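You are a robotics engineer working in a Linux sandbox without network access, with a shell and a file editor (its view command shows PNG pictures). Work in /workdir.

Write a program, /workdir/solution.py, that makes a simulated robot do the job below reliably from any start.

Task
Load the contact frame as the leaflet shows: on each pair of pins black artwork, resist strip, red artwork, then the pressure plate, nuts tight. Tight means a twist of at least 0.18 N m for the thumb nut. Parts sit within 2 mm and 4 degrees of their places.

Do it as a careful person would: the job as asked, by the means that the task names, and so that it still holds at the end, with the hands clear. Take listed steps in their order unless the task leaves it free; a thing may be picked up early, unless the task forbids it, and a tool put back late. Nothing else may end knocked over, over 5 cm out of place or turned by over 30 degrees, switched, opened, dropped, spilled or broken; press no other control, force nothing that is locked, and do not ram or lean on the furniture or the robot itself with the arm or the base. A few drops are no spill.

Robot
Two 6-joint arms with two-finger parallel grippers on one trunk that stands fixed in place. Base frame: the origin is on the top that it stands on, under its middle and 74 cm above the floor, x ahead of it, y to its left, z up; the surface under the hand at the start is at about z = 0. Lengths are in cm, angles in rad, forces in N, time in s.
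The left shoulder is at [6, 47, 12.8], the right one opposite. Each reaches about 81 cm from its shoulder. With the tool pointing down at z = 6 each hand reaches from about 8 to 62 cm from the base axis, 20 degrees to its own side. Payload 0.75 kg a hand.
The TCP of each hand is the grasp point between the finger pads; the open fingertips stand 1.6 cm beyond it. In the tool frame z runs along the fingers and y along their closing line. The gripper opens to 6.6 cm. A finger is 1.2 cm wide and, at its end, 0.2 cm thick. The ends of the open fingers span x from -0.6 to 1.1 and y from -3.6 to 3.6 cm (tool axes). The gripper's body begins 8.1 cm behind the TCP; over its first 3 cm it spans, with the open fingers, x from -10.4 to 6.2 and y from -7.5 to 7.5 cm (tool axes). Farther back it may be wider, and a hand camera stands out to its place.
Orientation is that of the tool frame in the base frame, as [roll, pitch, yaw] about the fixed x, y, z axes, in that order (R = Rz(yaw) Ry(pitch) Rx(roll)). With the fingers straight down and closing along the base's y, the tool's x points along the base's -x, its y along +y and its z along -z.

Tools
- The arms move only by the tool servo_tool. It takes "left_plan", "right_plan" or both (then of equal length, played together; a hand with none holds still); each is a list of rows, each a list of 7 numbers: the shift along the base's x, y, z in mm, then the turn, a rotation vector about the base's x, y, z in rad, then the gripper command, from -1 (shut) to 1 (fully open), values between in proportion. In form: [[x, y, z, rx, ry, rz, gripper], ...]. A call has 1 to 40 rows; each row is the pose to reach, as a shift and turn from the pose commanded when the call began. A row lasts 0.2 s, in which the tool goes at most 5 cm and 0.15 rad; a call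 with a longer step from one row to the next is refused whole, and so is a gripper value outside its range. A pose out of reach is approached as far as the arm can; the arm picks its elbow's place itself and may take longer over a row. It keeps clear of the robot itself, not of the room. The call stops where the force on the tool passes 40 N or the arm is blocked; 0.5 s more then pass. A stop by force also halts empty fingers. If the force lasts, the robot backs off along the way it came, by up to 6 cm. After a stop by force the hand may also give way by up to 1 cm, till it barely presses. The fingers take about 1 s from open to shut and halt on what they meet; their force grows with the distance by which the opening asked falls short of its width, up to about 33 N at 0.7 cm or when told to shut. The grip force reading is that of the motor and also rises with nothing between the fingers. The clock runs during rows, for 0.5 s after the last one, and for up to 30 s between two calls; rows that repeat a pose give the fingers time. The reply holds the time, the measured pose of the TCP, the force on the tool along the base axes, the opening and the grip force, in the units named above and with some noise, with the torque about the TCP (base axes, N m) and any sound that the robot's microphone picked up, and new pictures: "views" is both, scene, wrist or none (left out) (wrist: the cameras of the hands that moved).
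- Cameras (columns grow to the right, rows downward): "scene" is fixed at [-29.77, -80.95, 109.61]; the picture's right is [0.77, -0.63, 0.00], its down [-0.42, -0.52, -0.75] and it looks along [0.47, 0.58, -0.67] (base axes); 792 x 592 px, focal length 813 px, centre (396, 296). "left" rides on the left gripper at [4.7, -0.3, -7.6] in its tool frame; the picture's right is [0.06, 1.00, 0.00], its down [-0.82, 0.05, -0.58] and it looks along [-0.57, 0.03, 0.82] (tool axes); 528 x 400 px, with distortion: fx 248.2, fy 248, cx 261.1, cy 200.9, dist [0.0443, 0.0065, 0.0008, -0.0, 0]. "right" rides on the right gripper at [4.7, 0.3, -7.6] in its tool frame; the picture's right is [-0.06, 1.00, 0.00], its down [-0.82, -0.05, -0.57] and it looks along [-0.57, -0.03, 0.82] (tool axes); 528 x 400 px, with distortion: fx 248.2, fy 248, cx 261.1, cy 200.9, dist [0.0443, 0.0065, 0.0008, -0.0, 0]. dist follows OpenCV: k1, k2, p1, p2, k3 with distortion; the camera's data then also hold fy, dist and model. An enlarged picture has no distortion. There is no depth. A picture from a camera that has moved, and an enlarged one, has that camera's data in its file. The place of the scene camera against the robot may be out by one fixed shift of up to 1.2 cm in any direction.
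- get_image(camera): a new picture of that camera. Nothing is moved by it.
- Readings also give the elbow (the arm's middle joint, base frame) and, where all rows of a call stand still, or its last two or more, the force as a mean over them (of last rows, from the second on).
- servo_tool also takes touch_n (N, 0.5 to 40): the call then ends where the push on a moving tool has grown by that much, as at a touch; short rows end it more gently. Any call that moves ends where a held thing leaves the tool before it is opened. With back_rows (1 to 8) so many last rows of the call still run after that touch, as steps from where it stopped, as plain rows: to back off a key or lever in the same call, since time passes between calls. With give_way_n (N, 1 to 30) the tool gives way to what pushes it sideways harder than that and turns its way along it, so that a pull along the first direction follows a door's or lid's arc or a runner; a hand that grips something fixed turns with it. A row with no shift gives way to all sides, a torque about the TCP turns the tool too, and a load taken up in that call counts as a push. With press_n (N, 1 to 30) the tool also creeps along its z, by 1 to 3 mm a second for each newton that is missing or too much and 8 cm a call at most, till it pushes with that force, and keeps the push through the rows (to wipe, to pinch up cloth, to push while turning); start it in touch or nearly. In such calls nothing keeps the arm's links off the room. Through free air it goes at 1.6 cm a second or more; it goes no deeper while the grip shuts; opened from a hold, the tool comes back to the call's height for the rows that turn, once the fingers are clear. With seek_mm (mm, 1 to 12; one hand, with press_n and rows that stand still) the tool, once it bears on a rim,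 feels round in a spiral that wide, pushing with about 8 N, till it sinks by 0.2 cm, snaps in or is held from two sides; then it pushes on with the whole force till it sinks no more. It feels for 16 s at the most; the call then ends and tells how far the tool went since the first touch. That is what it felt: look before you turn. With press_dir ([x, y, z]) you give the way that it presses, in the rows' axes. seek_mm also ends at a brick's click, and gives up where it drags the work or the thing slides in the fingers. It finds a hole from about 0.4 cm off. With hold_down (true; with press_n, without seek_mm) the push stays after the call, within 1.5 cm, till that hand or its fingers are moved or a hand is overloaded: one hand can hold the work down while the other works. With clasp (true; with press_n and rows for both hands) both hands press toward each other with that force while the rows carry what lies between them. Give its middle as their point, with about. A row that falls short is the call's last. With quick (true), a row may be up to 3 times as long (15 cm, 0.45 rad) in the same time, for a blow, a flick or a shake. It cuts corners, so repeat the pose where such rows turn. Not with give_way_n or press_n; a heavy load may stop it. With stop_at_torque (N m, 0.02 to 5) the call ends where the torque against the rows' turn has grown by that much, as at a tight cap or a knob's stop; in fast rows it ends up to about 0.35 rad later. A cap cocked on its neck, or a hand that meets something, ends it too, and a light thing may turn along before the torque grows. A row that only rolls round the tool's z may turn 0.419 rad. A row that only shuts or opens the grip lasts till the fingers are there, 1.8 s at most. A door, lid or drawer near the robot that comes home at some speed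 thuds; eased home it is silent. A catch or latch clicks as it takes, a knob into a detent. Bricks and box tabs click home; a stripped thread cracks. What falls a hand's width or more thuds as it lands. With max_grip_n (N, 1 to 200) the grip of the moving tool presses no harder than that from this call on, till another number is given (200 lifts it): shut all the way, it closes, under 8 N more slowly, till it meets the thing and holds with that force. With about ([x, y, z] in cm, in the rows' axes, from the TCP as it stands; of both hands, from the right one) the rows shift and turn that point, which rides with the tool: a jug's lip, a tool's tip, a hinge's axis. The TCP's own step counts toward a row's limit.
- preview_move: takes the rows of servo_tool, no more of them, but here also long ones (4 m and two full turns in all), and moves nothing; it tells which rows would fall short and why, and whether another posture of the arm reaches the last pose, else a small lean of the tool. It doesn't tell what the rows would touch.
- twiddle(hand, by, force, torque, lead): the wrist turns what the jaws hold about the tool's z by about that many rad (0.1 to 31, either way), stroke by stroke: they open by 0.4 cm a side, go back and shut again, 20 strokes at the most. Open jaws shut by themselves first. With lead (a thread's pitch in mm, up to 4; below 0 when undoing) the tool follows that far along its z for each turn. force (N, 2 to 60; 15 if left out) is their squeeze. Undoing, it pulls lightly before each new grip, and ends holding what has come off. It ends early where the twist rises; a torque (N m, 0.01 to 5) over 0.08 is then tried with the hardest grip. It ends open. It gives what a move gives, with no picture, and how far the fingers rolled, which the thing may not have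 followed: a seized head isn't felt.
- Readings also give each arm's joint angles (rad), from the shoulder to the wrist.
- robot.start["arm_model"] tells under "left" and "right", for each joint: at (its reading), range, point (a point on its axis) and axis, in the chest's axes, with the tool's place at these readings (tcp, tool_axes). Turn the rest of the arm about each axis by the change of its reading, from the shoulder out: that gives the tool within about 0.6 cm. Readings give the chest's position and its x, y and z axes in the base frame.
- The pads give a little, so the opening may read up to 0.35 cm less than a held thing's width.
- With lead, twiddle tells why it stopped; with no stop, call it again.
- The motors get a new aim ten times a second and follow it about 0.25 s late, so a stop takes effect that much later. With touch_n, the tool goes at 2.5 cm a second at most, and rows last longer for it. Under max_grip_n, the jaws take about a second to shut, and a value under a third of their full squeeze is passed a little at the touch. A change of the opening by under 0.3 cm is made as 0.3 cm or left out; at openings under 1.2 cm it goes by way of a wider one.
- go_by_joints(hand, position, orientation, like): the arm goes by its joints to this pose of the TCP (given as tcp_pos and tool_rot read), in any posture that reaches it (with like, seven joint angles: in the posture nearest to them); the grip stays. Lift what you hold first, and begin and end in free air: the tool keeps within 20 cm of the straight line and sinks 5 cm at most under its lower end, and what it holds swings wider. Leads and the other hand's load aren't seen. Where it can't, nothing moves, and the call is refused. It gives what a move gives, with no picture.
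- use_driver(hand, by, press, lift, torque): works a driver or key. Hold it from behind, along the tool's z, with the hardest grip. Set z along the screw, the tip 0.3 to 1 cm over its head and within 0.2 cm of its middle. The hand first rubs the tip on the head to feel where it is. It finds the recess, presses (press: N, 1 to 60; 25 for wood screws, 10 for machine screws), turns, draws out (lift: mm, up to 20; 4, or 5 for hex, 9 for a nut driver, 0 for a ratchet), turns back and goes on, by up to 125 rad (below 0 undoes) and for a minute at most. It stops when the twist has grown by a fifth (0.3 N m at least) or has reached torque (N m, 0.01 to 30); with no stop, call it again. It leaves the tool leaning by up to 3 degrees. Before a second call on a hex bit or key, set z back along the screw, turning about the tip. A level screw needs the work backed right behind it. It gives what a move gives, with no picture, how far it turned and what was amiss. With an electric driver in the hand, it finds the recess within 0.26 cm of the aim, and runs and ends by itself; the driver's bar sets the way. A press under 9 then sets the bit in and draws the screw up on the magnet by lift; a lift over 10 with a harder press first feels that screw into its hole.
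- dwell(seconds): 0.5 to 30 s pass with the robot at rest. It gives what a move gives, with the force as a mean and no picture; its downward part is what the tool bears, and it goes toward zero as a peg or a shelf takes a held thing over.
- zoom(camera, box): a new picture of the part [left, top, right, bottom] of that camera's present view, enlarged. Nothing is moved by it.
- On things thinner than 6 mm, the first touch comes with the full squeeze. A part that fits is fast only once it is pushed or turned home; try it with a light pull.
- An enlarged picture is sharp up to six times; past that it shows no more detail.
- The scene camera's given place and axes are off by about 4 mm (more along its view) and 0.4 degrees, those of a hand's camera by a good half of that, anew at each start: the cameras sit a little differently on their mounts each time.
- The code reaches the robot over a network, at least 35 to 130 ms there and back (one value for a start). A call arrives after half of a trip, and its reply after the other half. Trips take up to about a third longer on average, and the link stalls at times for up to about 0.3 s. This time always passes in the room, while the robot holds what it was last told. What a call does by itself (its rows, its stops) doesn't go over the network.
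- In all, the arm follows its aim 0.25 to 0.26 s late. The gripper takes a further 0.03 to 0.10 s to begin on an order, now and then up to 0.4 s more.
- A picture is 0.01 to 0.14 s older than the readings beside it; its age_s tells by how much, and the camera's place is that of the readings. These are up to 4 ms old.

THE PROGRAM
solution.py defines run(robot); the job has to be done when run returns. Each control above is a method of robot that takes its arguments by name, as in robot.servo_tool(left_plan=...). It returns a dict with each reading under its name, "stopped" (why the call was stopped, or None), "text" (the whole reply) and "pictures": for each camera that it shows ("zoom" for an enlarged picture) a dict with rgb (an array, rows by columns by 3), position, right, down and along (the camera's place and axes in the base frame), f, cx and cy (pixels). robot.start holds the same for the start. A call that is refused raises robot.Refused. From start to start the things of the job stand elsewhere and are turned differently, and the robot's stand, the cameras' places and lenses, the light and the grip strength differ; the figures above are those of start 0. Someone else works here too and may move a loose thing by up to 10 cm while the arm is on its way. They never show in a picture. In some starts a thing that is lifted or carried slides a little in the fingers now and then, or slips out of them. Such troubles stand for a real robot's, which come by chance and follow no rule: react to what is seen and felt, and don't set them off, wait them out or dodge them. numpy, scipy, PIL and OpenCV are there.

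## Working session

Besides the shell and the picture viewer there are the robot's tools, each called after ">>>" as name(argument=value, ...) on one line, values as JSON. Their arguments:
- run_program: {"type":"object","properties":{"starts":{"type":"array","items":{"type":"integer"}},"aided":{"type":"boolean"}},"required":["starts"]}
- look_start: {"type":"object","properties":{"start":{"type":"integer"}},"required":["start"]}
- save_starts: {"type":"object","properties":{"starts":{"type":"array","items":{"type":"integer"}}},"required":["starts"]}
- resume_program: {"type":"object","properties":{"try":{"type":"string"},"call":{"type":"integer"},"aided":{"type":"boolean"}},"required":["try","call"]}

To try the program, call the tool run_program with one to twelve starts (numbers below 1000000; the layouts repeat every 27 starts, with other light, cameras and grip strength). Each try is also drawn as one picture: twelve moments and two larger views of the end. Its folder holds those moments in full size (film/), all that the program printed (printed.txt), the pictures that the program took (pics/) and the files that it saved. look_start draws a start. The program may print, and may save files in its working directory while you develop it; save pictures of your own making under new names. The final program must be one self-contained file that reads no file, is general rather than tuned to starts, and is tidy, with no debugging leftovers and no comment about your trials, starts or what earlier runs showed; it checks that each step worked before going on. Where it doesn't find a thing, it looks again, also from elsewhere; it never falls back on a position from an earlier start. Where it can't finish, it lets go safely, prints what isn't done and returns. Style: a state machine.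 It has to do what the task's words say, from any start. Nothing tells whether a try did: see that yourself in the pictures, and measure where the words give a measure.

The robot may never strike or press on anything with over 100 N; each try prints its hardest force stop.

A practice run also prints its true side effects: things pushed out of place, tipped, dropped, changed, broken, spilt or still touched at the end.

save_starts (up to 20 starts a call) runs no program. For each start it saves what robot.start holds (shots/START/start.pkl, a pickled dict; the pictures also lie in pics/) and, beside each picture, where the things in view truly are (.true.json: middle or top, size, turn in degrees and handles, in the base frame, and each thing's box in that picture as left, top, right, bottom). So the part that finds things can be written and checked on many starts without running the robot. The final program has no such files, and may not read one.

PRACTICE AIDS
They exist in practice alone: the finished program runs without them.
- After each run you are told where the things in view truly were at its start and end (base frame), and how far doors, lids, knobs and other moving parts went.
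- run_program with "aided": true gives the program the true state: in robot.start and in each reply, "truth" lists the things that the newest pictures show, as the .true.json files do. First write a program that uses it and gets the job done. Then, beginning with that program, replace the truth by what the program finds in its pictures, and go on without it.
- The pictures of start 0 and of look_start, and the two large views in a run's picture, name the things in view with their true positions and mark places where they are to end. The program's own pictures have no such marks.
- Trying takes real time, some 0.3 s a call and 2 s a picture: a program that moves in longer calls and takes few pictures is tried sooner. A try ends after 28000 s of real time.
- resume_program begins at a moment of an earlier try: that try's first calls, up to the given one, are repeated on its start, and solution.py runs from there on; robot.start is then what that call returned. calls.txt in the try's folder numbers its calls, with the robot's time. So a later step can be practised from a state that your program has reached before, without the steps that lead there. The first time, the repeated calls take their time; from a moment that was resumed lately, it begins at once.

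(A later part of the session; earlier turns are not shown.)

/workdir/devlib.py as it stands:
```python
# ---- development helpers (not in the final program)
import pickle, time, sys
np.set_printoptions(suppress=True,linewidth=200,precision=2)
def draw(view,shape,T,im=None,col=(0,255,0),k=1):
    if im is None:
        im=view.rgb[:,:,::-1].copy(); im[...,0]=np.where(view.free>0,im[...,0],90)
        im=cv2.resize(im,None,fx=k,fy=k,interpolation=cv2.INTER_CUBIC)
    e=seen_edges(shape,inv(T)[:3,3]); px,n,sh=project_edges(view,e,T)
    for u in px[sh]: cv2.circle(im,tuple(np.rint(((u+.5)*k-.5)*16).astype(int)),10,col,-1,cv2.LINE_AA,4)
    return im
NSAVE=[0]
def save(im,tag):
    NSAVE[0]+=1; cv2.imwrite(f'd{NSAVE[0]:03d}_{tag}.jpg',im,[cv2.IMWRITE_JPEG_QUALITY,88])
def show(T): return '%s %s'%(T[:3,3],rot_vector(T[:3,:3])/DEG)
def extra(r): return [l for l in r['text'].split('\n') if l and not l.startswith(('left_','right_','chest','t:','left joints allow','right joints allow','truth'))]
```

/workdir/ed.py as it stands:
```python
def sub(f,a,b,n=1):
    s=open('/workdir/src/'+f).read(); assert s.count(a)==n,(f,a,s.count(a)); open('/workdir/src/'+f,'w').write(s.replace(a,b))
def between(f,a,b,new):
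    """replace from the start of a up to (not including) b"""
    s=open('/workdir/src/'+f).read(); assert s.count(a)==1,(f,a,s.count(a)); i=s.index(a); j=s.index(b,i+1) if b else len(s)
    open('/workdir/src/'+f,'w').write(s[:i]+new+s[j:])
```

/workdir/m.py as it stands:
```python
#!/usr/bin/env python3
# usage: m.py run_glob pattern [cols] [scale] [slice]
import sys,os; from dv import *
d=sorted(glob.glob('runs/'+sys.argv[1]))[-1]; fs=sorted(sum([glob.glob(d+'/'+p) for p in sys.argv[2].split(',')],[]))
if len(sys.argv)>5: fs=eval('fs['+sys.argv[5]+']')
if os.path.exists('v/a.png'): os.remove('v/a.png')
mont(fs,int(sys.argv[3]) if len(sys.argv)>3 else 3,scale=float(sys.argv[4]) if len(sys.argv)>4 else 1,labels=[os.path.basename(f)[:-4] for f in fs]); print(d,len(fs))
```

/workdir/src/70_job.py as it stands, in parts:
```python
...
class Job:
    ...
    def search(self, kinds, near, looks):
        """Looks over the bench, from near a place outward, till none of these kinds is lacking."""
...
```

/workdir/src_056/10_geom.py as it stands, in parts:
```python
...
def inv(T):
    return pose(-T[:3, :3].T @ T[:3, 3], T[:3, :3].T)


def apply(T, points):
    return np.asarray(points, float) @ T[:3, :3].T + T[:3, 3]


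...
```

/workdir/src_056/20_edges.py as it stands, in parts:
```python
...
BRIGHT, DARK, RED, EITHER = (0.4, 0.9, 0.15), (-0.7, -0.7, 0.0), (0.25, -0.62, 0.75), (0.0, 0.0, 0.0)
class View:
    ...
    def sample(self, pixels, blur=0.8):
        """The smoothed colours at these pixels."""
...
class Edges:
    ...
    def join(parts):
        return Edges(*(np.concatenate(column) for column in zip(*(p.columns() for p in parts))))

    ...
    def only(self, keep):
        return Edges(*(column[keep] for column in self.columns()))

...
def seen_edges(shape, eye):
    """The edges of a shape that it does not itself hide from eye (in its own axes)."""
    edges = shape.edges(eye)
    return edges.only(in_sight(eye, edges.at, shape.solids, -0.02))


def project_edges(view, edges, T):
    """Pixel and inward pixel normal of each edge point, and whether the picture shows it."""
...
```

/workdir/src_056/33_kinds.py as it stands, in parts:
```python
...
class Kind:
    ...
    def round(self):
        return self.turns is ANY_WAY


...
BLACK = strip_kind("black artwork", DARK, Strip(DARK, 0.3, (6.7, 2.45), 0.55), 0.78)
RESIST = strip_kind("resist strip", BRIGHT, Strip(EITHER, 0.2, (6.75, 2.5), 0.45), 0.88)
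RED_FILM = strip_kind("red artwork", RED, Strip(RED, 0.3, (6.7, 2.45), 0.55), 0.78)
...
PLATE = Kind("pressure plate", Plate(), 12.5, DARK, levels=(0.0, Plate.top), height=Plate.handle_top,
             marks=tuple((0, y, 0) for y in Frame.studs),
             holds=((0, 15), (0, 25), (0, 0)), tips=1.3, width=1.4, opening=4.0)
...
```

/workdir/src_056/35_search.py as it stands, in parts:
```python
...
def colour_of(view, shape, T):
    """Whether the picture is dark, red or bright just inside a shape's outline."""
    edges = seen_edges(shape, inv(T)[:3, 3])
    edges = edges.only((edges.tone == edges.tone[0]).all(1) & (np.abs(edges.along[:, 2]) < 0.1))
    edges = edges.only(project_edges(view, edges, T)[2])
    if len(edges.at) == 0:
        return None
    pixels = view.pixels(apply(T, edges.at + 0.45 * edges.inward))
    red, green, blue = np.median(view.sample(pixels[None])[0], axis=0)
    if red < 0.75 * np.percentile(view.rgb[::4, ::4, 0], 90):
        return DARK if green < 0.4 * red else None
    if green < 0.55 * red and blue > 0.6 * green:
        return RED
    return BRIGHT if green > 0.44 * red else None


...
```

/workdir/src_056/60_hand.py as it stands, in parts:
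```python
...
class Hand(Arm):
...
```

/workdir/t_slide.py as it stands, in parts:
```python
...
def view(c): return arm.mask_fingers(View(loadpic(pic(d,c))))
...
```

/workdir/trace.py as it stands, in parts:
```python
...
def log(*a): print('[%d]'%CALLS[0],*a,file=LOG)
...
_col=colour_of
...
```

```bash
cd /workdir && grep -n "red artwork" runs/057_start58/log.txt | head -8 | cut -c1-160; awk '/PLACE.*red artwork/{f=1} f' runs/057_start58/log.txt | grep -v preview | head -70 | cut -c1-200
```

```text
61:[97]    things red artwork(45.1,41.2,1.40|-80)
71:[135]    things red artwork(50.2,-5.1,1.40|-88)
246:[428] FIND_PART t=524 left ('red artwork', (0, -5.0, 2.9)) 
247:[428] PICK t=524 left ('red artwork', (0, -5.0, 2.9)) red artwork(45.1,41.2,1.40|-80)
255:[443] PLACE t=539 left ('red artwork', (0, -5.0, 2.9)) 
270:[462] CHECK t=560 left ('red artwork', (0, -5.0, 2.9)) 
272:[464]    sight RAISED the red artwork is not seen at [32.2 13.2  2.9]
276:[469]    sight RAISED the red artwork is not seen at [32.2 13.2  2.9]
[443] PLACE t=539 left ('red artwork', (0, -5.0, 2.9)) 
[444]    first_allowed left n2 k0 cost1.2 tips[30.2 13.2  3.2] head-1 lean20
[448]    fit d082 Strip s0.75 v0.90 d10 [ 0.01 -0.   -0.01] [-0.25  0.04  0.03]
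[448]    fit d083 Frame s0.87 v0.27 d21 [-0.02  0.03 -0.02] [-0.02  0.01  0.  ]
[451]    fit d084 Strip s0.69 v0.90 d10 [-0.02 -0.02  0.  ] [ 0.51 -0.34 -0.12]
[451]    fit d085 Frame s0.94 v0.14 d16 [ 0.01 -0.04  0.  ] [ 0.01  0.02 -0.11]
[456]    settle miss 0.05 0.07
[456]       go [0.02 0.06 0.09] dq[-2.4 -5.1  4.6  2.1 -3.1 -3.7] lead[-1.7 13.3 -7.   5.4 -3.5 -3.9] q[0.82 0.41 1.61 0.29 1.32 0.79]
[456]       go [-0.12  0.05 -0.11] dq[-0.1  3.8 -0.   2.5  4.5  1.6] lead[  2.1   7.4 -16.5  -1.3  -0.4  -0.3] q[0.83 0.42 1.61 0.29 1.33 0.79]
[456]       go [ 0.08 -0.12  0.09] dq[ 2.2  0.4 -5.4 -3.2  0.6  1.3] lead[ -1.4 -28.5  -7.4   3.   -7.6  -7.8] q[0.83 0.42 1.6  0.29 1.32 0.79]
[456]       go [-0.13 -0.01 -0.04] dq[ 2.3 -1.   3.4  0.9 -1.9 -2. ] lead[ -5.2 -18.   -5.5   5.4  -3.3  -5.3] q[0.83 0.42 1.61 0.29 1.32 0.79]
[456]       go [ 0.05 -0.01 -0.06] dq[ 0.9  0.7  0.1 -3.1 -2.8  3.3] lead[ -5.2   8.  -18.3   4.2   4.   -3.8] q[0.83 0.42 1.61 0.29 1.32 0.8 ]
[457]    dip 0.70 mark[[-5.57, -4.99, 4.1], [5.63, -4.96, 4.03]]
[459]    fit d086 Strip s0.62 v0.90 d10 [0.02 0.01 0.01] [-0.06  0.31  0.05]
[461]    set_fingers (6.2,) -> 6.23 tips[30.14 13.19  3.15]
[462] CHECK t=560 left ('red artwork', (0, -5.0, 2.9)) 
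[464]    fit d087 Strip s0.74 v1.00 d14 [-0.09  0.03 -0.05] [-0.11 -0.52 -0.01]
[464]    sight RAISED the red artwork is not seen at [32.2 13.2  2.9]
[464]    sees_seated NO
[465]    first_allowed left n22 k0 cost0.0 tips[32.6 12.4 10.9] head-60 lean15
[469]    fit d088 Strip s0.74 v0.95 d18 [-0.05  0.02 -0.06] [ 0.5  -0.29 -0.02]
[469]    sight RAISED the red artwork is not seen at [32.2 13.2  2.9]
[469]    sees_seated NO
[470]    first_allowed left n12 k0 cost0.3 tips[33.1 13.6 10.9] head30 lean15
[473]    fit d089 Strip s0.77 v0.98 d18 [-0.07  0.   -0.06] [-0.5  -0.09  0.01]
[473]    sight RAISED the red artwork is not seen at [32.2 13.2  2.9]
[473]    sees_seated NO
[474]    first_allowed left n6 k0 cost0.3 tips[31.4 12.8 10.9] head-150 lean15
[477]    fit d090 Strip s0.76 v0.99 d18 [-0.02 -0.   -0.11] [ 0.4  -0.14 -0.18]
[477]    sight RAISED the red artwork is not seen at [32.2 13.2  2.9]
[477]    sees_seated NO
[477] RECOVER t=580 left ('red artwork', (0, -5.0, 2.9)) 
[477] TROUBLE the red artwork is not in its place
[478] FIND_PART t=582 left ('red artwork', (0, -5.0, 2.9)) 
[479]    first_allowed left n26 k0 cost0.3 tips[32.4 13.  24.9] head30 lean15
[483]    first_allowed left n15 k0 cost0.3 tips[32.  13.5 24.9] head-150 lean15
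[487]    first_allowed left n2 k0 cost1.3 tips[28.2 19.5 23.6] head-60 lean-5
[491]    first_allowed left n34 k0 cost0.1 tips[31.9 18.2 22. ] head-90 lean15
[495]    first_allowed left n22 k0 cost0.2 tips[15.1 17.9 22. ] head-30 lean15
[499]    first_allowed left n21 k0 cost0.5 tips[49.2 18.5 22. ] head-180 lean15
[504]    first_allowed left n7 k0 cost1.5 tips[32.6 -0.  21.3] head90 lean30
[509]    first_allowed left n5 k0 cost1.4 tips[18.4 -1.  21.3] head60 lean30
[513]    first_allowed left n4 k0 cost2.7 tips[41.9  6.3 16.9] head-60 lean-25
[517]    first_allowed left n42 k0 cost0.0 tips[32.3 41.9 22. ] head0 lean15
[521]    first_allowed left n25 k0 cost0.4 tips[15.6 42.3 22. ] head90 lean15
[525]    first_allowed left n35 k0 cost0.2 tips[49. 42. 22.] head-60 lean15
[529]    things red artwork(50.2,-5.1,1.40|-88)
[530]    first_allowed left n34 k0 cost0.1 tips[31.9 18.2 22. ] head-90 lean15
[534]    first_allowed left n18 k0 cost0.2 tips[32.3 17.9 22. ] head0 lean15
[537]    things red artwork(32.2,13.3,2.71|0)
[537] PICK t=695 left ('red artwork', (0, -5.0, 2.9)) red artwork(32.2,13.3,2.71|0)
[538]    first_allowed left n30 k0 cost1.4 tips[34.2 13.3  2.4] head0 lean19
[541]    fit d091 Strip s0.81 v0.80 d16 [ 0.01 -0.02  0.06] [-0.38  1.22 -0.33]
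[544]    fit d092 Strip s0.75 v0.65 d11 [ 0.03 -0.02  0.02] [0.22 0.14 0.03]
[544]    sight RAISED the red artwork is not seen at [32.2 13.2  2.8]
[544] RECOVER t=703 left ('red artwork', (0, -5.0, 2.9)) red artwork(32.2,13.2,2.77|-0)
[544] TROUBLE the red artwork is not seen at [32.2 13.2  2.8]
[546] FIND_PART t=706 left ('red artwork', (0, -5.0, 2.9)) 
[547]    first_allowed left n31 k0 cost0.3 tips[32.4 13.  22. ] head30 lean15
[552]    first_allowed left n18 k0 cost0.4 tips[31.9 13.3 22. ] head-120 lean15
[556]    first_allowed left n3 k0 cost0.7 tips[32.3 13.5 22. ] head150 lean15
[559]    things red artwork(32.2,13.2,2.88|-0)
[559] PICK t=726 left ('red artwork', (0, -5.0, 2.9)) red artwork(32.2,13.2,2.88|-0)
[560]    first_allowed left n30 k0 cost1.7 tips[34.2 13.2  2.5] head-1 lean20
[563]    fit d093 Strip s0.79 v0.82 d16 [ 0.03  0.01 -0.09] [ 2.48 -0.36  0.1 ]
[563]    sight RAISED the red artwork is not seen at [32.2 13.2  2.9]
[563] RECOVER t=736 left ('red artwork', (0, -5.0, 2.9)) red artwork(32.2,13.2,2.88|-0)
[563] TROUBLE the red artwork is not seen at [32.2 13.2  2.9]
[564] FIND_PART t=738 left ('red artwork', (0, -5.0, 2.9)) 
[565]    first_allowed left n31 k0 cost0.3 tips[32.2 12.9 22. ] head0 lean15
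```

```bash
cd /workdir && python3 m.py '057_start58' 'd086*,d087*,d088*,d089*,d090*,d092*' 3 1
```

```text
runs/057_start58 6
```

View /workdir/v/a.png

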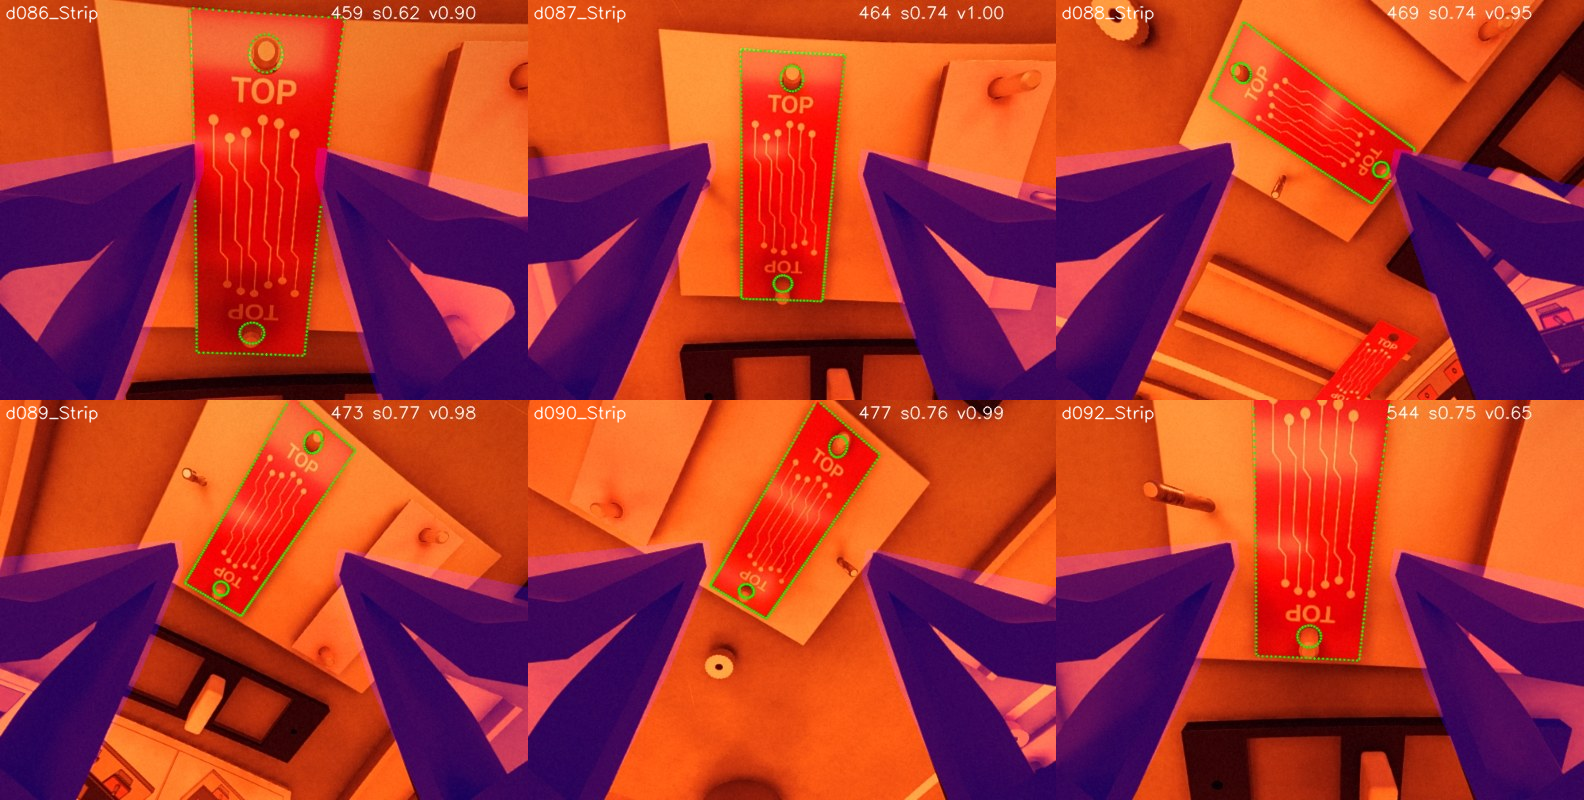

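```bash
cd /workdir && cat dv.py | head -40; cat > /tmp/c.py <<'E'
import glob,os,cv2,numpy as np
d='runs/057_start58'
n=0;m={}
for l in open(d+'/calls.txt'):
    w=l.split()
    if w and w[-1] in('get_image','zoom'): n+=1; m[int(w[0])]=n
al=sorted([f for f in glob.glob(d+'/pics/*.png') if '/000_' not in f],key=lambda f:int(os.path.basename(f).split('_')[0]))
im=cv2.imread(al[m[464]-1])[:,:,::-1]
print(al[m[464]-1],np.percentile(im[::4,::4,0],90))
for y in range(60,300,20): print(y,im[y-1:y+2,220:223].mean((0,1)).round(),im[y-1:y+2,292:295].mean((0,1)).round(), im[y-1:y+2,190:193].mean((0,1)).round())
E
python3 /tmp/c.py
```

```text
import cv2, numpy as np, json, glob, pickle, os
def mont(ims, cols=3, out='v/a.png', scale=1.0, labels=None):
    ims=[cv2.imread(i) if isinstance(i,str) else i for i in ims]
    ims=[cv2.cvtColor(i,cv2.COLOR_GRAY2BGR) if i.ndim==2 else i for i in ims]
    if scale!=1: ims=[cv2.resize(i,None,fx=scale,fy=scale,interpolation=cv2.INTER_AREA if scale<1 else cv2.INTER_CUBIC) for i in ims]
    h=max(i.shape[0] for i in ims); w=max(i.shape[1] for i in ims)
    cols=min(cols,len(ims)); rows=(len(ims)+cols-1)//cols
    M=np.zeros((rows*h,cols*w,3),np.uint8)
    for k,i in enumerate(ims):
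        y,x=k//cols*h,k%cols*w
        M[y:y+i.shape[0],x:x+i.shape[1]]=i
        if labels: cv2.putText(M,str(labels[k]),(x+5,y+18),0,0.55,(255,255,255),1,cv2.LINE_AA)
    cv2.imwrite(out,M)
def last(n=1): return sorted(glob.glob('runs/*'))[-n]
def loadpic(path):
    p=json.load(open(path[:-4]+'.json'))
    for k in ('position','right','down','along','dist'):
        if k in p: p[k]=np.array(p[k],float)
    p['rgb']=cv2.imread(path)[:,:,::-1].copy()
    return p

def pic(d,c):
    n=0;m={}
    for l in open(d+'/calls.txt'):
        w=l.split()
        if w and w[-1] in('get_image','zoom'): n+=1; m[int(w[0])]=n
    al=sorted([f for f in glob.glob(d+'/pics/*.png') if '/000_' not in f],key=lambda f:int(os.path.basename(f).split('_')[0]))
    return al[m[c]-1]
runs/057_start58/pics/504_left.png 255.0
60 [254. 119.  64.] [255. 114.  62.] [253. 151.  59.]
80 [254.  79.  49.] [255.  85.  51.] [255. 152.  61.]
100 [254.  32.  25.] [254.  29.  23.] [254. 148.  58.]
120 [253.  27.  18.] [254.  14.   4.] [254. 144.  54.]
140 [254.  39.  28.] [253.   4.   3.] [254. 132.  47.]
160 [255.  28.  13.] [254.   1.   5.] [255. 124.  41.]
180 [246.   1.   5.] [252.   1.   5.] [254.  92.  22.]
200 [241.   1.   4.] [244.   1.   3.] [237.  75.  18.]
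220 [243.   4.   4.] [250.   4.   4.] [255.  94.  24.]
240 [241.   9.   4.] [250.   9.   5.] [254.  97.  23.]
260 [227.  10.   6.] [234.  10.   4.] [255. 102.  25.]
280 [225.  11.   5.] [227.  14.   2.] [253. 102.  25.]
```

```bash
cd /workdir && cat > /tmp/e.py <<'E'
from ed import *
sub('35_search.py','''        return DARK if green < 0.4 * red else None
    if green < 0.55 * red and blue > 0.6 * green:
''','''        return DARK if green < 0.4 * red + 6 else None
    if green < 0.55 * red and blue > 0.6 * green - 14:
''')
E
PYTHONPATH=. python3 /tmp/e.py && cat >> trace.py <<'E'
def colvals(view,shape,T):
    edges = seen_edges(shape, inv(T)[:3, 3])
    edges = edges.only((edges.tone == edges.tone[0]).all(1) & (np.abs(edges.along[:, 2]) < 0.1))
    edges = edges.only(project_edges(view, edges, T)[2])
    if len(edges.at) == 0: return None
    pixels = view.pixels(apply(T, edges.at + 0.45 * edges.inward))
    return [int(v) for v in np.r_[np.median(view.sample(pixels[None])[0], axis=0),np.percentile(view.rgb[::4, ::4, 0], 90)]]
COL=open('col.txt','w',buffering=1)
_hf=Hand.fit
def hf(s,view,thing,*a):
    r=_hf(s,view,thing,*a)
    if thing.kind in (BLACK,RESIST,RED_FILM,PLATE): print(CALLS[0],thing.kind.name.split()[0],'%.2f %.2f'%(r.support,r.shown),colvals(view,thing.shape,r.T),_col(view,thing.shape,r.T) is thing.kind.colour,file=COL)
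    return r
Hand.fit=hf
E
./mk.sh devlib.py trace.py; grep -n "TROUBLE" -B14 runs/057_start55/log.txt | grep -v "preview\|  go " | cut -c1-170; grep -n "tighten\|roll" runs/057_start55/log.txt | tail -42 | cut -c1-120
```

```text
2024 solution.py
193-[314]    fit d060 Strip s0.91 v1.00 d14 [-0.08 -0.02 -0.14] [-0.64 -0.43  0.05]
194-[314] FIND_PART t=352 left ('resist strip', (0, -5.0, 2.6999999999999997)) 
195-[314] PICK t=352 left ('resist strip', (0, -5.0, 2.6999999999999997)) resist strip(29.2,-4.0,1.40|82)
196-[315]    first_allowed left n8 k0 cost1.3 tips[28.9 -6.   1. ] head82 lean20
197-[319]    fit d061 Strip s1.00 v1.00 d18 [-0.06 -0.12 -0.04] [-0.4  -0.32 -0.02]
198-[322]    fit d062 Strip s1.00 v1.00 d12 [ 0.03 -0.03 -0.01] [-0.18 -0.18  0.02]
199-[323]    settle miss 0.11 0.02
200-[324]    settle miss 0.08 0.01
201-[325]    set_fingers (0, 15.0) -> 4.94 tips[29.01 -6.01  0.91]
202-[330]    fit d063 Strip s0.97 v0.89 d10 [-0.07  0.01  0.07] [-0.34  0.03  0.13]
203-[330] PLACE t=369 left ('resist strip', (0, -5.0, 2.6999999999999997)) 
204-[331]    first_allowed left n2 k0 cost1.3 tips[28.2 13.5  2.9] head0 lean20
205-[333] REPLY stopped in row 13 (left hand): the held thing left the tool; the commanded pose is now the measured one []
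206-[333] RECOVER t=374 left ('resist strip', (0, -5.0, 2.6999999999999997)) 
207:[333] TROUBLE the left hand stopped: stopped in row 13 (left hand): the held thing left the tool; the commanded pose is now the measured one
208-[335]    set_fingers (1.5,) -> 1.5 tips[28.34 10.87 10.29]
209-[335] FIND_PART t=377 left ('resist strip', (0, -5.0, 2.6999999999999997)) 
210-[336]    first_allowed left n26 k0 cost0.3 tips[30.4 11.1 21.7] head30 lean15
211-[339]    things resist strip(47.6,40.9,1.40|90) resist strip(31.4,5.2,0.90|20)
212-[339] PICK t=381 left ('resist strip', (0, -5.0, 2.6999999999999997)) resist strip(31.4,5.2,0.90|20)
213-[340]    first_allowed left n14 k0 cost2.4 tips[33.3  6.   0.6] head-164 lean23
214-[343]    fit d064 Strip s0.99 v1.00 d18 [ 0.08 -0.   -0.07] [-0.76  0.06  0.2 ]
215-[346]    fit d065 Strip s0.97 v1.00 d12 [-0.    0.05  0.04] [-0.11 -0.19  0.04]
216-[349]    settle RAISED the left hand is held off [32.6  5.5  3. ]
220-[349] RECOVER t=395 left ('resist strip', (0, -5.0, 2.6999999999999997)) resist strip(31.5,5.3,0.88|20)
221:[349] TROUBLE the left hand is held off [32.6  5.5  3. ]
567:[851]    roll 1.89 q6 1.92 tw 0.26 open 2.44 [29.98  8.47  4.57]
569:[853]    roll 1.81 q6 1.84 tw 0.27 open 2.44 [29.98  8.48  4.56]
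571:[855]    roll 1.74 q6 1.76 tw 0.27 open 2.44 [29.96  8.46  4.55]
573:[857]    roll 1.66 q6 1.69 tw 0.29 open 2.44 [29.97  8.47  4.53]
575:[859]    roll 1.58 q6 1.61 tw 0.32 open 2.44 [29.97  8.47  4.53]
577:[861]    roll 1.50 q6 1.53 tw 0.35 open 2.44 [29.96  8.46  4.53]
579:[863]    roll 1.43 q6 1.45 tw 0.31 open 2.44 [29.97  8.48  4.52]
581:[865]    roll 1.35 q6 1.38 tw 0.33 open 2.44 [29.96  8.48  4.51]
583:[867]    roll 1.27 q6 1.30 tw 0.32 open 2.44 [29.96  8.48  4.51]
585:[869]    roll 1.19 q6 1.22 tw 0.38 open 2.44 [29.95  8.49  4.51]
587:[871]    roll 1.12 q6 1.15 tw 0.34 open 2.44 [29.95  8.49  4.51]
589:[873]    roll 1.05 q6 1.08 tw 0.37 open 2.44 [29.94  8.49  4.49]
591:[875]    roll 0.98 q6 1.01 tw 0.35 open 2.44 [29.96  8.51  4.48]
593:[877]    roll 0.91 q6 0.94 tw 0.36 open 2.44 [29.93  8.52  4.47]
595:[879]    roll 0.84 q6 0.88 tw 0.35 open 2.44 [29.94  8.53  4.45]
597:[881]    roll 0.77 q6 0.81 tw 0.44 open 2.46 [29.93  8.54  4.41]
599:[883]    roll 0.71 q6 0.75 tw 0.44 open 2.46 [29.92  8.56  4.4 ]
601:[885]    roll 0.64 q6 0.68 tw 0.43 open 2.46 [29.91  8.56  4.39]
603:[887]    roll 0.58 q6 0.62 tw 0.49 open 2.48 [29.91  8.58  4.37]
605:[889]    roll 0.52 q6 0.56 tw 0.49 open 2.48 [29.91  8.59  4.36]
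607:[891]    roll 0.45 q6 0.50 tw 0.50 open 2.52 [29.87  8.64  4.28]
609:[893]    roll 0.39 q6 0.42 tw 0.19 open 2.52 [29.85  8.68  4.2 ]
611:[895]    roll 0.31 q6 0.35 tw 0.36 open 2.52 [29.88  8.67  4.19]
613:[897]    roll 0.25 q6 0.28 tw 0.31 open 2.50 [29.93  8.63  4.21]
615:[899]    roll 0.17 q6 0.21 tw 0.30 open 2.48 [29.99  8.6   4.21]
617:[901]    roll 0.10 q6 0.14 tw 0.33 open 2.46 [30.06  8.56  4.22]
619:[903]    roll 0.03 q6 0.06 tw 0.28 open 2.46 [30.08  8.55  4.23]
621:[905]    roll -0.04 q6 0.03 tw 0.84 open 2.48 [30.09  8.54  4.22]
623:[907]    roll -0.08 q6 -0.00 tw 0.90 open 2.50 [30.09  8.55  4.23]
625:[909]    roll -0.11 q6 -0.04 tw 0.85 open 2.52 [30.08  8.57  4.23]
627:[911]    roll -0.14 q6 -0.07 tw 0.93 open 2.52 [30.04  8.6   4.22]
629:[913]    roll -0.17 q6 -0.09 tw 0.98 open 2.52 [30.02  8.63  4.22]
631:[915]    roll -0.20 q6 -0.12 tw 1.09 open 2.52 [30.02  8.65  4.23]
633:[917]    roll -0.22 q6 -0.15 tw 0.90 open 2.52 [30.01  8.68  4.25]
635:[919]    roll -0.25 q6 -0.19 tw 0.85 open 2.52 [30.    8.74  4.24]
637:[921]    roll -0.29 q6 -0.24 tw 0.66 open 2.52 [30.03  8.78  4.24]
639:[922]    tighten 1.0892362404617546
651:[944]    roll 2.54 q6 2.55 tw 0.14 open 2.46 [30.08 28.47  4.48]
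653:[946]    roll 2.45 q6 2.47 tw 0.15 open 2.44 [30.07 28.43  4.44]
655:[948]    roll 2.36 q6 2.39 tw 0.41 open 2.42 [30.07 28.43  4.39]
657:[950]    roll 2.28 q6 2.31 tw 0.39 open 2.44 [30.07 28.4   4.39]
659:[951]    tighten 0.41125785406165316
```

```bash
cd /workdir && sed -n 520,665p runs/057_start55/log.txt | grep -v "preview\|  go " | cut -c1-110 | awk '{printf "%s%s", $0, (/roll/ ? " | " : "\n")}' | sed 's/   */ /g'
```

```text
[791] roll 2.28 q6 2.32 tw 0.33 open 2.46 [30.02 28.56 4.27] | [792] knurl 1.6 truth 150.0
[793] roll 2.22 q6 2.25 tw 0.36 open 2.48 [30.05 28.57 4.22] | [794] knurl 5.6 truth 149.0
[794] tighten 0.47745322053675227
[795] set_fingers (4.8,) -> 4.78 tips[29.78 28.35 4.15]
[796] SCREW t=1057 left 
[797] first_allowed left n23 k0 cost0.0 tips[30.2 18. 14.7] head-60 lean15
[801] fit d147 Frame s0.85 v0.81 d25 [ 0.01 -0.01 -0. ] [-0. -0.04 -0.02]
[805] fit d148 Nut s0.99 v1.00 d14 [ 0.09 -0.07 -0.13] [-0.03 0. -0. ]
[805] sight nut at [30.02 8.45 4.17]
[810] fit d149 Nut s0.97 v1.00 d11 [-0.04 0.01 -0.1 ] [-0.02 -0.01 -0. ]
[810] sight nut at [30.01 8.46 4.12]
[811] settle miss 0.05 0.06
[812] set_fingers (0, 200) -> 2.46 tips[30.02 8.26 4.62]
[815] knurl -5.8 truth -14.0
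[816] roll 2.56 q6 2.57 tw 0.10 open 2.46 [29.98 8.49 4.64] | [817] knurl -5.6 truth -19.0
[818] roll 2.47 q6 2.48 tw 0.08 open 2.44 [29.99 8.49 4.62] | [819] knurl -5.3 truth -24.0
[820] roll 2.37 q6 2.38 tw 0.06 open 2.44 [29.99 8.46 4.61] | [821] knurl -4.9 truth -29.0
[821] tighten None
[822] REPLY stopped in row 28 (left hand): the torque grew by the amount asked; the commanded pose is now the 
[822] roll -2.65 q6 -0.98 tw -0.09 open 2.42 [29.99 8.53 4.44] | [823] set_fingers (4.8,) -> 4.82 tips[30.12 8.69 4.46]
[827] fit d150 Nut s0.80 v1.00 d12 [ 0.05 -0.03 0.02] [ 0.01 -0.08 0. ]
[827] sight nut at [30.03 8.48 4.05]
[830] settle miss 0.05 0.13
[831] set_fingers (0, 200) -> 2.42 tips[30.01 8.25 4.57]
[834] knurl 3.6 truth 144.0
[835] roll 2.56 q6 2.57 tw 0.20 open 2.42 [30.01 8.47 4.56] | [836] knurl 3.6 truth 139.0
[837] roll 2.47 q6 2.48 tw 0.19 open 2.42 [30. 8.47 4.56] | [838] knurl 3.7 truth 134.0
[839] roll 2.38 q6 2.40 tw 0.22 open 2.42 [30. 8.48 4.56] | [840] knurl 3.8 truth 129.0
[841] roll 2.30 q6 2.32 tw 0.25 open 2.42 [29.99 8.47 4.56] | [842] knurl 3.8 truth 125.0
[843] roll 2.21 q6 2.24 tw 0.27 open 2.42 [29.99 8.47 4.56] | [844] knurl 3.9 truth 120.0
[845] roll 2.13 q6 2.16 tw 0.29 open 2.42 [29.98 8.46 4.56] | [846] knurl 3.9 truth 115.0
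[847] roll 2.05 q6 2.07 tw 0.29 open 2.42 [29.97 8.46 4.56] | [848] knurl 3.9 truth 111.0
[849] roll 1.97 q6 2.00 tw 0.26 open 2.42 [29.98 8.47 4.57] | [850] knurl 4.0 truth 106.0
[851] roll 1.89 q6 1.92 tw 0.26 open 2.44 [29.98 8.47 4.57] | [852] knurl 4.1 truth 102.0
[853] roll 1.81 q6 1.84 tw 0.27 open 2.44 [29.98 8.48 4.56] | [854] knurl 4.1 truth 98.0
[855] roll 1.74 q6 1.76 tw 0.27 open 2.44 [29.96 8.46 4.55] | [856] knurl 4.2 truth 93.0
[857] roll 1.66 q6 1.69 tw 0.29 open 2.44 [29.97 8.47 4.53] | [858] knurl 4.4 truth 89.0
[859] roll 1.58 q6 1.61 tw 0.32 open 2.44 [29.97 8.47 4.53] | [860] knurl 4.3 truth 84.0
[861] roll 1.50 q6 1.53 tw 0.35 open 2.44 [29.96 8.46 4.53] | [862] knurl 4.5 truth 80.0
[863] roll 1.43 q6 1.45 tw 0.31 open 2.44 [29.97 8.48 4.52] | [864] knurl 4.7 truth 75.0
[865] roll 1.35 q6 1.38 tw 0.33 open 2.44 [29.96 8.48 4.51] | [866] knurl 4.9 truth 71.0
[867] roll 1.27 q6 1.30 tw 0.32 open 2.44 [29.96 8.48 4.51] | [868] knurl 5.1 truth 66.0
[869] roll 1.19 q6 1.22 tw 0.38 open 2.44 [29.95 8.49 4.51] | [870] knurl 5.3 truth 62.0
[871] roll 1.12 q6 1.15 tw 0.34 open 2.44 [29.95 8.49 4.51] | [872] knurl 5.6 truth 58.0
[873] roll 1.05 q6 1.08 tw 0.37 open 2.44 [29.94 8.49 4.49] | [874] knurl 6.0 truth 54.0
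[875] roll 0.98 q6 1.01 tw 0.35 open 2.44 [29.96 8.51 4.48] | [876] knurl 6.2 truth 50.0
[877] roll 0.91 q6 0.94 tw 0.36 open 2.44 [29.93 8.52 4.47] | [878] knurl 6.6 truth 46.0
[879] roll 0.84 q6 0.88 tw 0.35 open 2.44 [29.94 8.53 4.45] | [880] knurl 7.1 truth 42.0
[881] roll 0.77 q6 0.81 tw 0.44 open 2.46 [29.93 8.54 4.41] | [882] knurl -7.0 truth 39.0
[883] roll 0.71 q6 0.75 tw 0.44 open 2.46 [29.92 8.56 4.4 ] | [884] knurl -6.6 truth 35.0
[885] roll 0.64 q6 0.68 tw 0.43 open 2.46 [29.91 8.56 4.39] | [886] knurl -6.1 truth 32.0
[887] roll 0.58 q6 0.62 tw 0.49 open 2.48 [29.91 8.58 4.37] | [888] knurl -5.5 truth 28.0
[889] roll 0.52 q6 0.56 tw 0.49 open 2.48 [29.91 8.59 4.36] | [890] knurl -4.4 truth 25.0
[891] roll 0.45 q6 0.50 tw 0.50 open 2.52 [29.87 8.64 4.28] | [892] knurl -1.2 truth 25.0
[893] roll 0.39 q6 0.42 tw 0.19 open 2.52 [29.85 8.68 4.2 ] | [894] knurl 0.1 truth 21.0
[895] roll 0.31 q6 0.35 tw 0.36 open 2.52 [29.88 8.67 4.19] | [896] knurl -0.5 truth 16.0
[897] roll 0.25 q6 0.28 tw 0.31 open 2.50 [29.93 8.63 4.21] | [898] knurl -3.6 truth 8.0
[899] roll 0.17 q6 0.21 tw 0.30 open 2.48 [29.99 8.6 4.21] | [900] knurl -7.0 truth 1.0
[901] roll 0.10 q6 0.14 tw 0.33 open 2.46 [30.06 8.56 4.22] | [902] knurl 5.4 truth -6.0
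[903] roll 0.03 q6 0.06 tw 0.28 open 2.46 [30.08 8.55 4.23] | [904] knurl 4.9 truth -11.0
[905] roll -0.04 q6 0.03 tw 0.84 open 2.48 [30.09 8.54 4.22] | [906] knurl 6.4 truth -12.0
[907] roll -0.08 q6 -0.00 tw 0.90 open 2.50 [30.09 8.55 4.23] | [908] knurl -7.0 truth -12.0
[909] roll -0.11 q6 -0.04 tw 0.85 open 2.52 [30.08 8.57 4.23] | [910] knurl -5.2 truth -12.0
[911] roll -0.14 q6 -0.07 tw 0.93 open 2.52 [30.04 8.6 4.22] | [912] knurl -3.3 truth -12.0
[913] roll -0.17 q6 -0.09 tw 0.98 open 2.52 [30.02 8.63 4.22] | [914] knurl -2.1 truth -12.0
[915] roll -0.20 q6 -0.12 tw 1.09 open 2.52 [30.02 8.65 4.23] | [916] knurl -1.1 truth -12.0
[917] roll -0.22 q6 -0.15 tw 0.90 open 2.52 [30.01 8.68 4.25] | [918] knurl 0.3 truth -12.0
[919] roll -0.25 q6 -0.19 tw 0.85 open 2.52 [30. 8.74 4.24] | [920] knurl 2.6 truth -12.0
[921] roll -0.29 q6 -0.24 tw 0.66 open 2.52 [30.03 8.78 4.24] | [922] knurl 5.7 truth -12.0
[922] tighten 1.0892362404617546
[923] set_fingers (4.8,) -> 4.72 tips[30.88 9.26 4.44]
[924] SCREW t=1164 left 
[925] first_allowed left n23 k0 cost0.0 tips[30.2 18. 14.7] head-60 lean15
[929] fit d151 Frame s0.83 v0.83 d25 [-0.01 -0.01 0.01] [ 0.01 -0.03 -0.03]
[933] fit d152 Nut s0.98 v1.00 d14 [ 0.07 -0.06 -0.23] [-0.07 -0.03 -0. ]
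[933] sight nut at [30.12 28.45 4.08]
[938] fit d153 Nut s0.97 v1.00 d11 [-0.03 0.02 -0.07] [-0.06 -0.02 0. ]
[938] sight nut at [30.1 28.45 4.04]
[939] settle miss 0.03 0.01
[940] set_fingers (0, 200) -> 2.48 tips[30.18 28.26 4.52]
[943] knurl 7.0 truth 149.0
[944] roll 2.54 q6 2.55 tw 0.14 open 2.46 [30.08 28.47 4.48] | [945] knurl -2.5 truth 149.0
[946] roll 2.45 q6 2.47 tw 0.15 open 2.44 [30.07 28.43 4.44] | [947] knurl 2.4 truth 149.0
[948] roll 2.36 q6 2.39 tw 0.41 open 2.42 [30.07 28.43 4.39] | [949] knurl 6.8 truth 149.0
[950] roll 2.28 q6 2.31 tw 0.39 open 2.44 [30.07 28.4 4.39] | [951] knurl -3.9 truth 149.0
[951] tighten 0.41125785406165316
[952] set_fingers (4.8,) -> 4.84 tips[30.05 28.17 4.21]
[953] INSPECT t=1190 left 
[954] first_allowed left n23 k0 cost0.0 tips[30.2 18. 14.8] head-60 lean15
[958] fit d154 Frame s0.87 v0.80 d25 [-0.01 0.01 -0.01] [ 0.01 -0.02 0.03]
[959] first_allowed left n23 k0 cost0.0 tips[30.2 18. 15.9] head-60 lean15
[962] fit d155 Plate s0.94 v0.81 d23 [0.02 0.01 0.03] [ 0.09 0.05 -0.08]
```

```bash
cd /workdir && cat > tw.py <<'E'
import sys,re,glob
for r in sys.argv[1:]:
  for f in sorted(glob.glob(f'runs/{r}_start*/log.txt')):
    out=[];cur=[]
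    for l in open(f):
        m=re.search(r'roll .* tw (\S+) open (\S+) \[\s*(\S+)\s+(\S+)\s+([\d.]+)',l)
        if m: cur.append([float(m[1]),float(m[2]),float(m[5]),None])
        m=re.search(r'knurl \S+ truth (\S+)',l)
        if m and cur and m[1] not in('[]','None'): cur[-1][3]=float(m[1])
        if 'set_fingers (0' in l: cur=[]
        m=re.search(r'tighten (\d\S*)',l)
        if m:
            y=[c[3] for c in cur if c[3] is not None]
            d=sum((b-a+180)%360-180 for a,b in zip(y,y[1:]))
            out.append('%.2f n%d z%.2f>%.2f d%.0f'%(float(m[1]),len(cur),cur[0][2],cur[-1][2],d))
    print(f.split('/')[1],' | '.join(out))
E
python3 tw.py 056 057
```

```text
056_start25 0.39 n11 z4.44>4.12 d-26 | 0.26 n4 z4.46>4.31 d0 | 0.29 n4 z4.47>4.27 d-1
056_start29 0.37 n11 z4.47>4.27 d-27 | 0.26 n4 z4.64>4.55 d0 | 0.47 n8 z4.41>4.38 d-11
056_start33 0.43 n9 z4.48>4.45 d-16 | 0.42 n13 z4.67>4.53 d-38 | 0.32 n4 z4.54>4.54 d0
056_start37 0.38 n12 z4.24>4.07 d-36 | 0.31 n5 z4.44>4.22 d-1 | 0.36 n4 z4.29>4.12 d-2
056_start41 0.38 n7 z4.44>4.29 d-8 | 0.35 n4 z4.46>4.32 d-1 | 0.51 n13 z4.44>4.41 d-33
056_start44 0.25 n4 z4.46>4.29 d-2 | 0.36 n5 z4.45>4.31 d-5 | 0.30 n4 z4.39>4.22 d0
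056_start45 0.33 n6 z4.53>4.52 d-5 | 0.21 n16 z4.56>4.27 d-53 | 0.18 n4 z4.69>4.51 d-1 | 0.26 n5 z4.66>4.44 d-1 | 0.30 n4 z4.42>4.39 d-1
056_start52 0.47 n11 z4.52>4.38 d-22 | 0.40 n12 z4.53>4.54 d-28 | 0.33 n4 z4.56>4.56 d0
057_start55 0.48 n6 z4.38>4.22 d-8 | 1.09 n44 z4.56>4.24 d-151 | 0.41 n4 z4.48>4.39 d0
057_start57 0.42 n15 z4.49>4.40 d-41 | 0.36 n4 z4.55>4.53 d-1 | 0.32 n4 z4.52>4.33 d0
057_start58 
057_start59 0.35 n6 z4.54>4.39 d-6 | 0.36 n6 z4.55>4.37 d-11 | 0.42 n4 z4.41>4.36 d-1
057_start62 0.38 n5 z4.45>4.42 d-2 | 0.34 n12 z4.60>4.36 d-31 | 0.42 n5 z4.40>4.39 d-1
057_start63 0.31 n8 z4.57>4.32 d-15 | 0.40 n4 z4.42>4.34 d-1 | 0.53 n30 z4.48>4.37 d-113
057_start65 0.38 n5 z4.43>4.29 d-1 | 0.41 n8 z4.60>4.57 d-10 | 0.38 n4 z4.52>4.47 d0
057_start66 0.16 n4 z4.29>4.13 d0 | 0.39 n7 z4.51>4.35 d-9 | 0.43 n5 z4.48>4.45 d-3 | 0.37 n9 z4.41>4.36 d-16
057_start67 0.28 n4 z4.41>4.27 d0 | 0.37 n9 z4.54>4.35 d-17 | 0.28 n4 z4.45>4.33 d0
057_start69 0.30 n16 z4.43>4.27 d-48 | 0.32 n9 z4.68>4.47 d-18 | 0.42 n5 z4.26>4.18 d-4
057_start70 0.36 n10 z4.60>4.48 d-27 | 0.47 n16 z4.45>4.35 d-54 | 0.39 n4 z4.65>4.59 d0
057_start74 0.36 n10 z4.49>4.33 d-20 | 0.42 n13 z4.54>4.46 d-39 | 0.30 n4 z4.46>4.40 d0
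```

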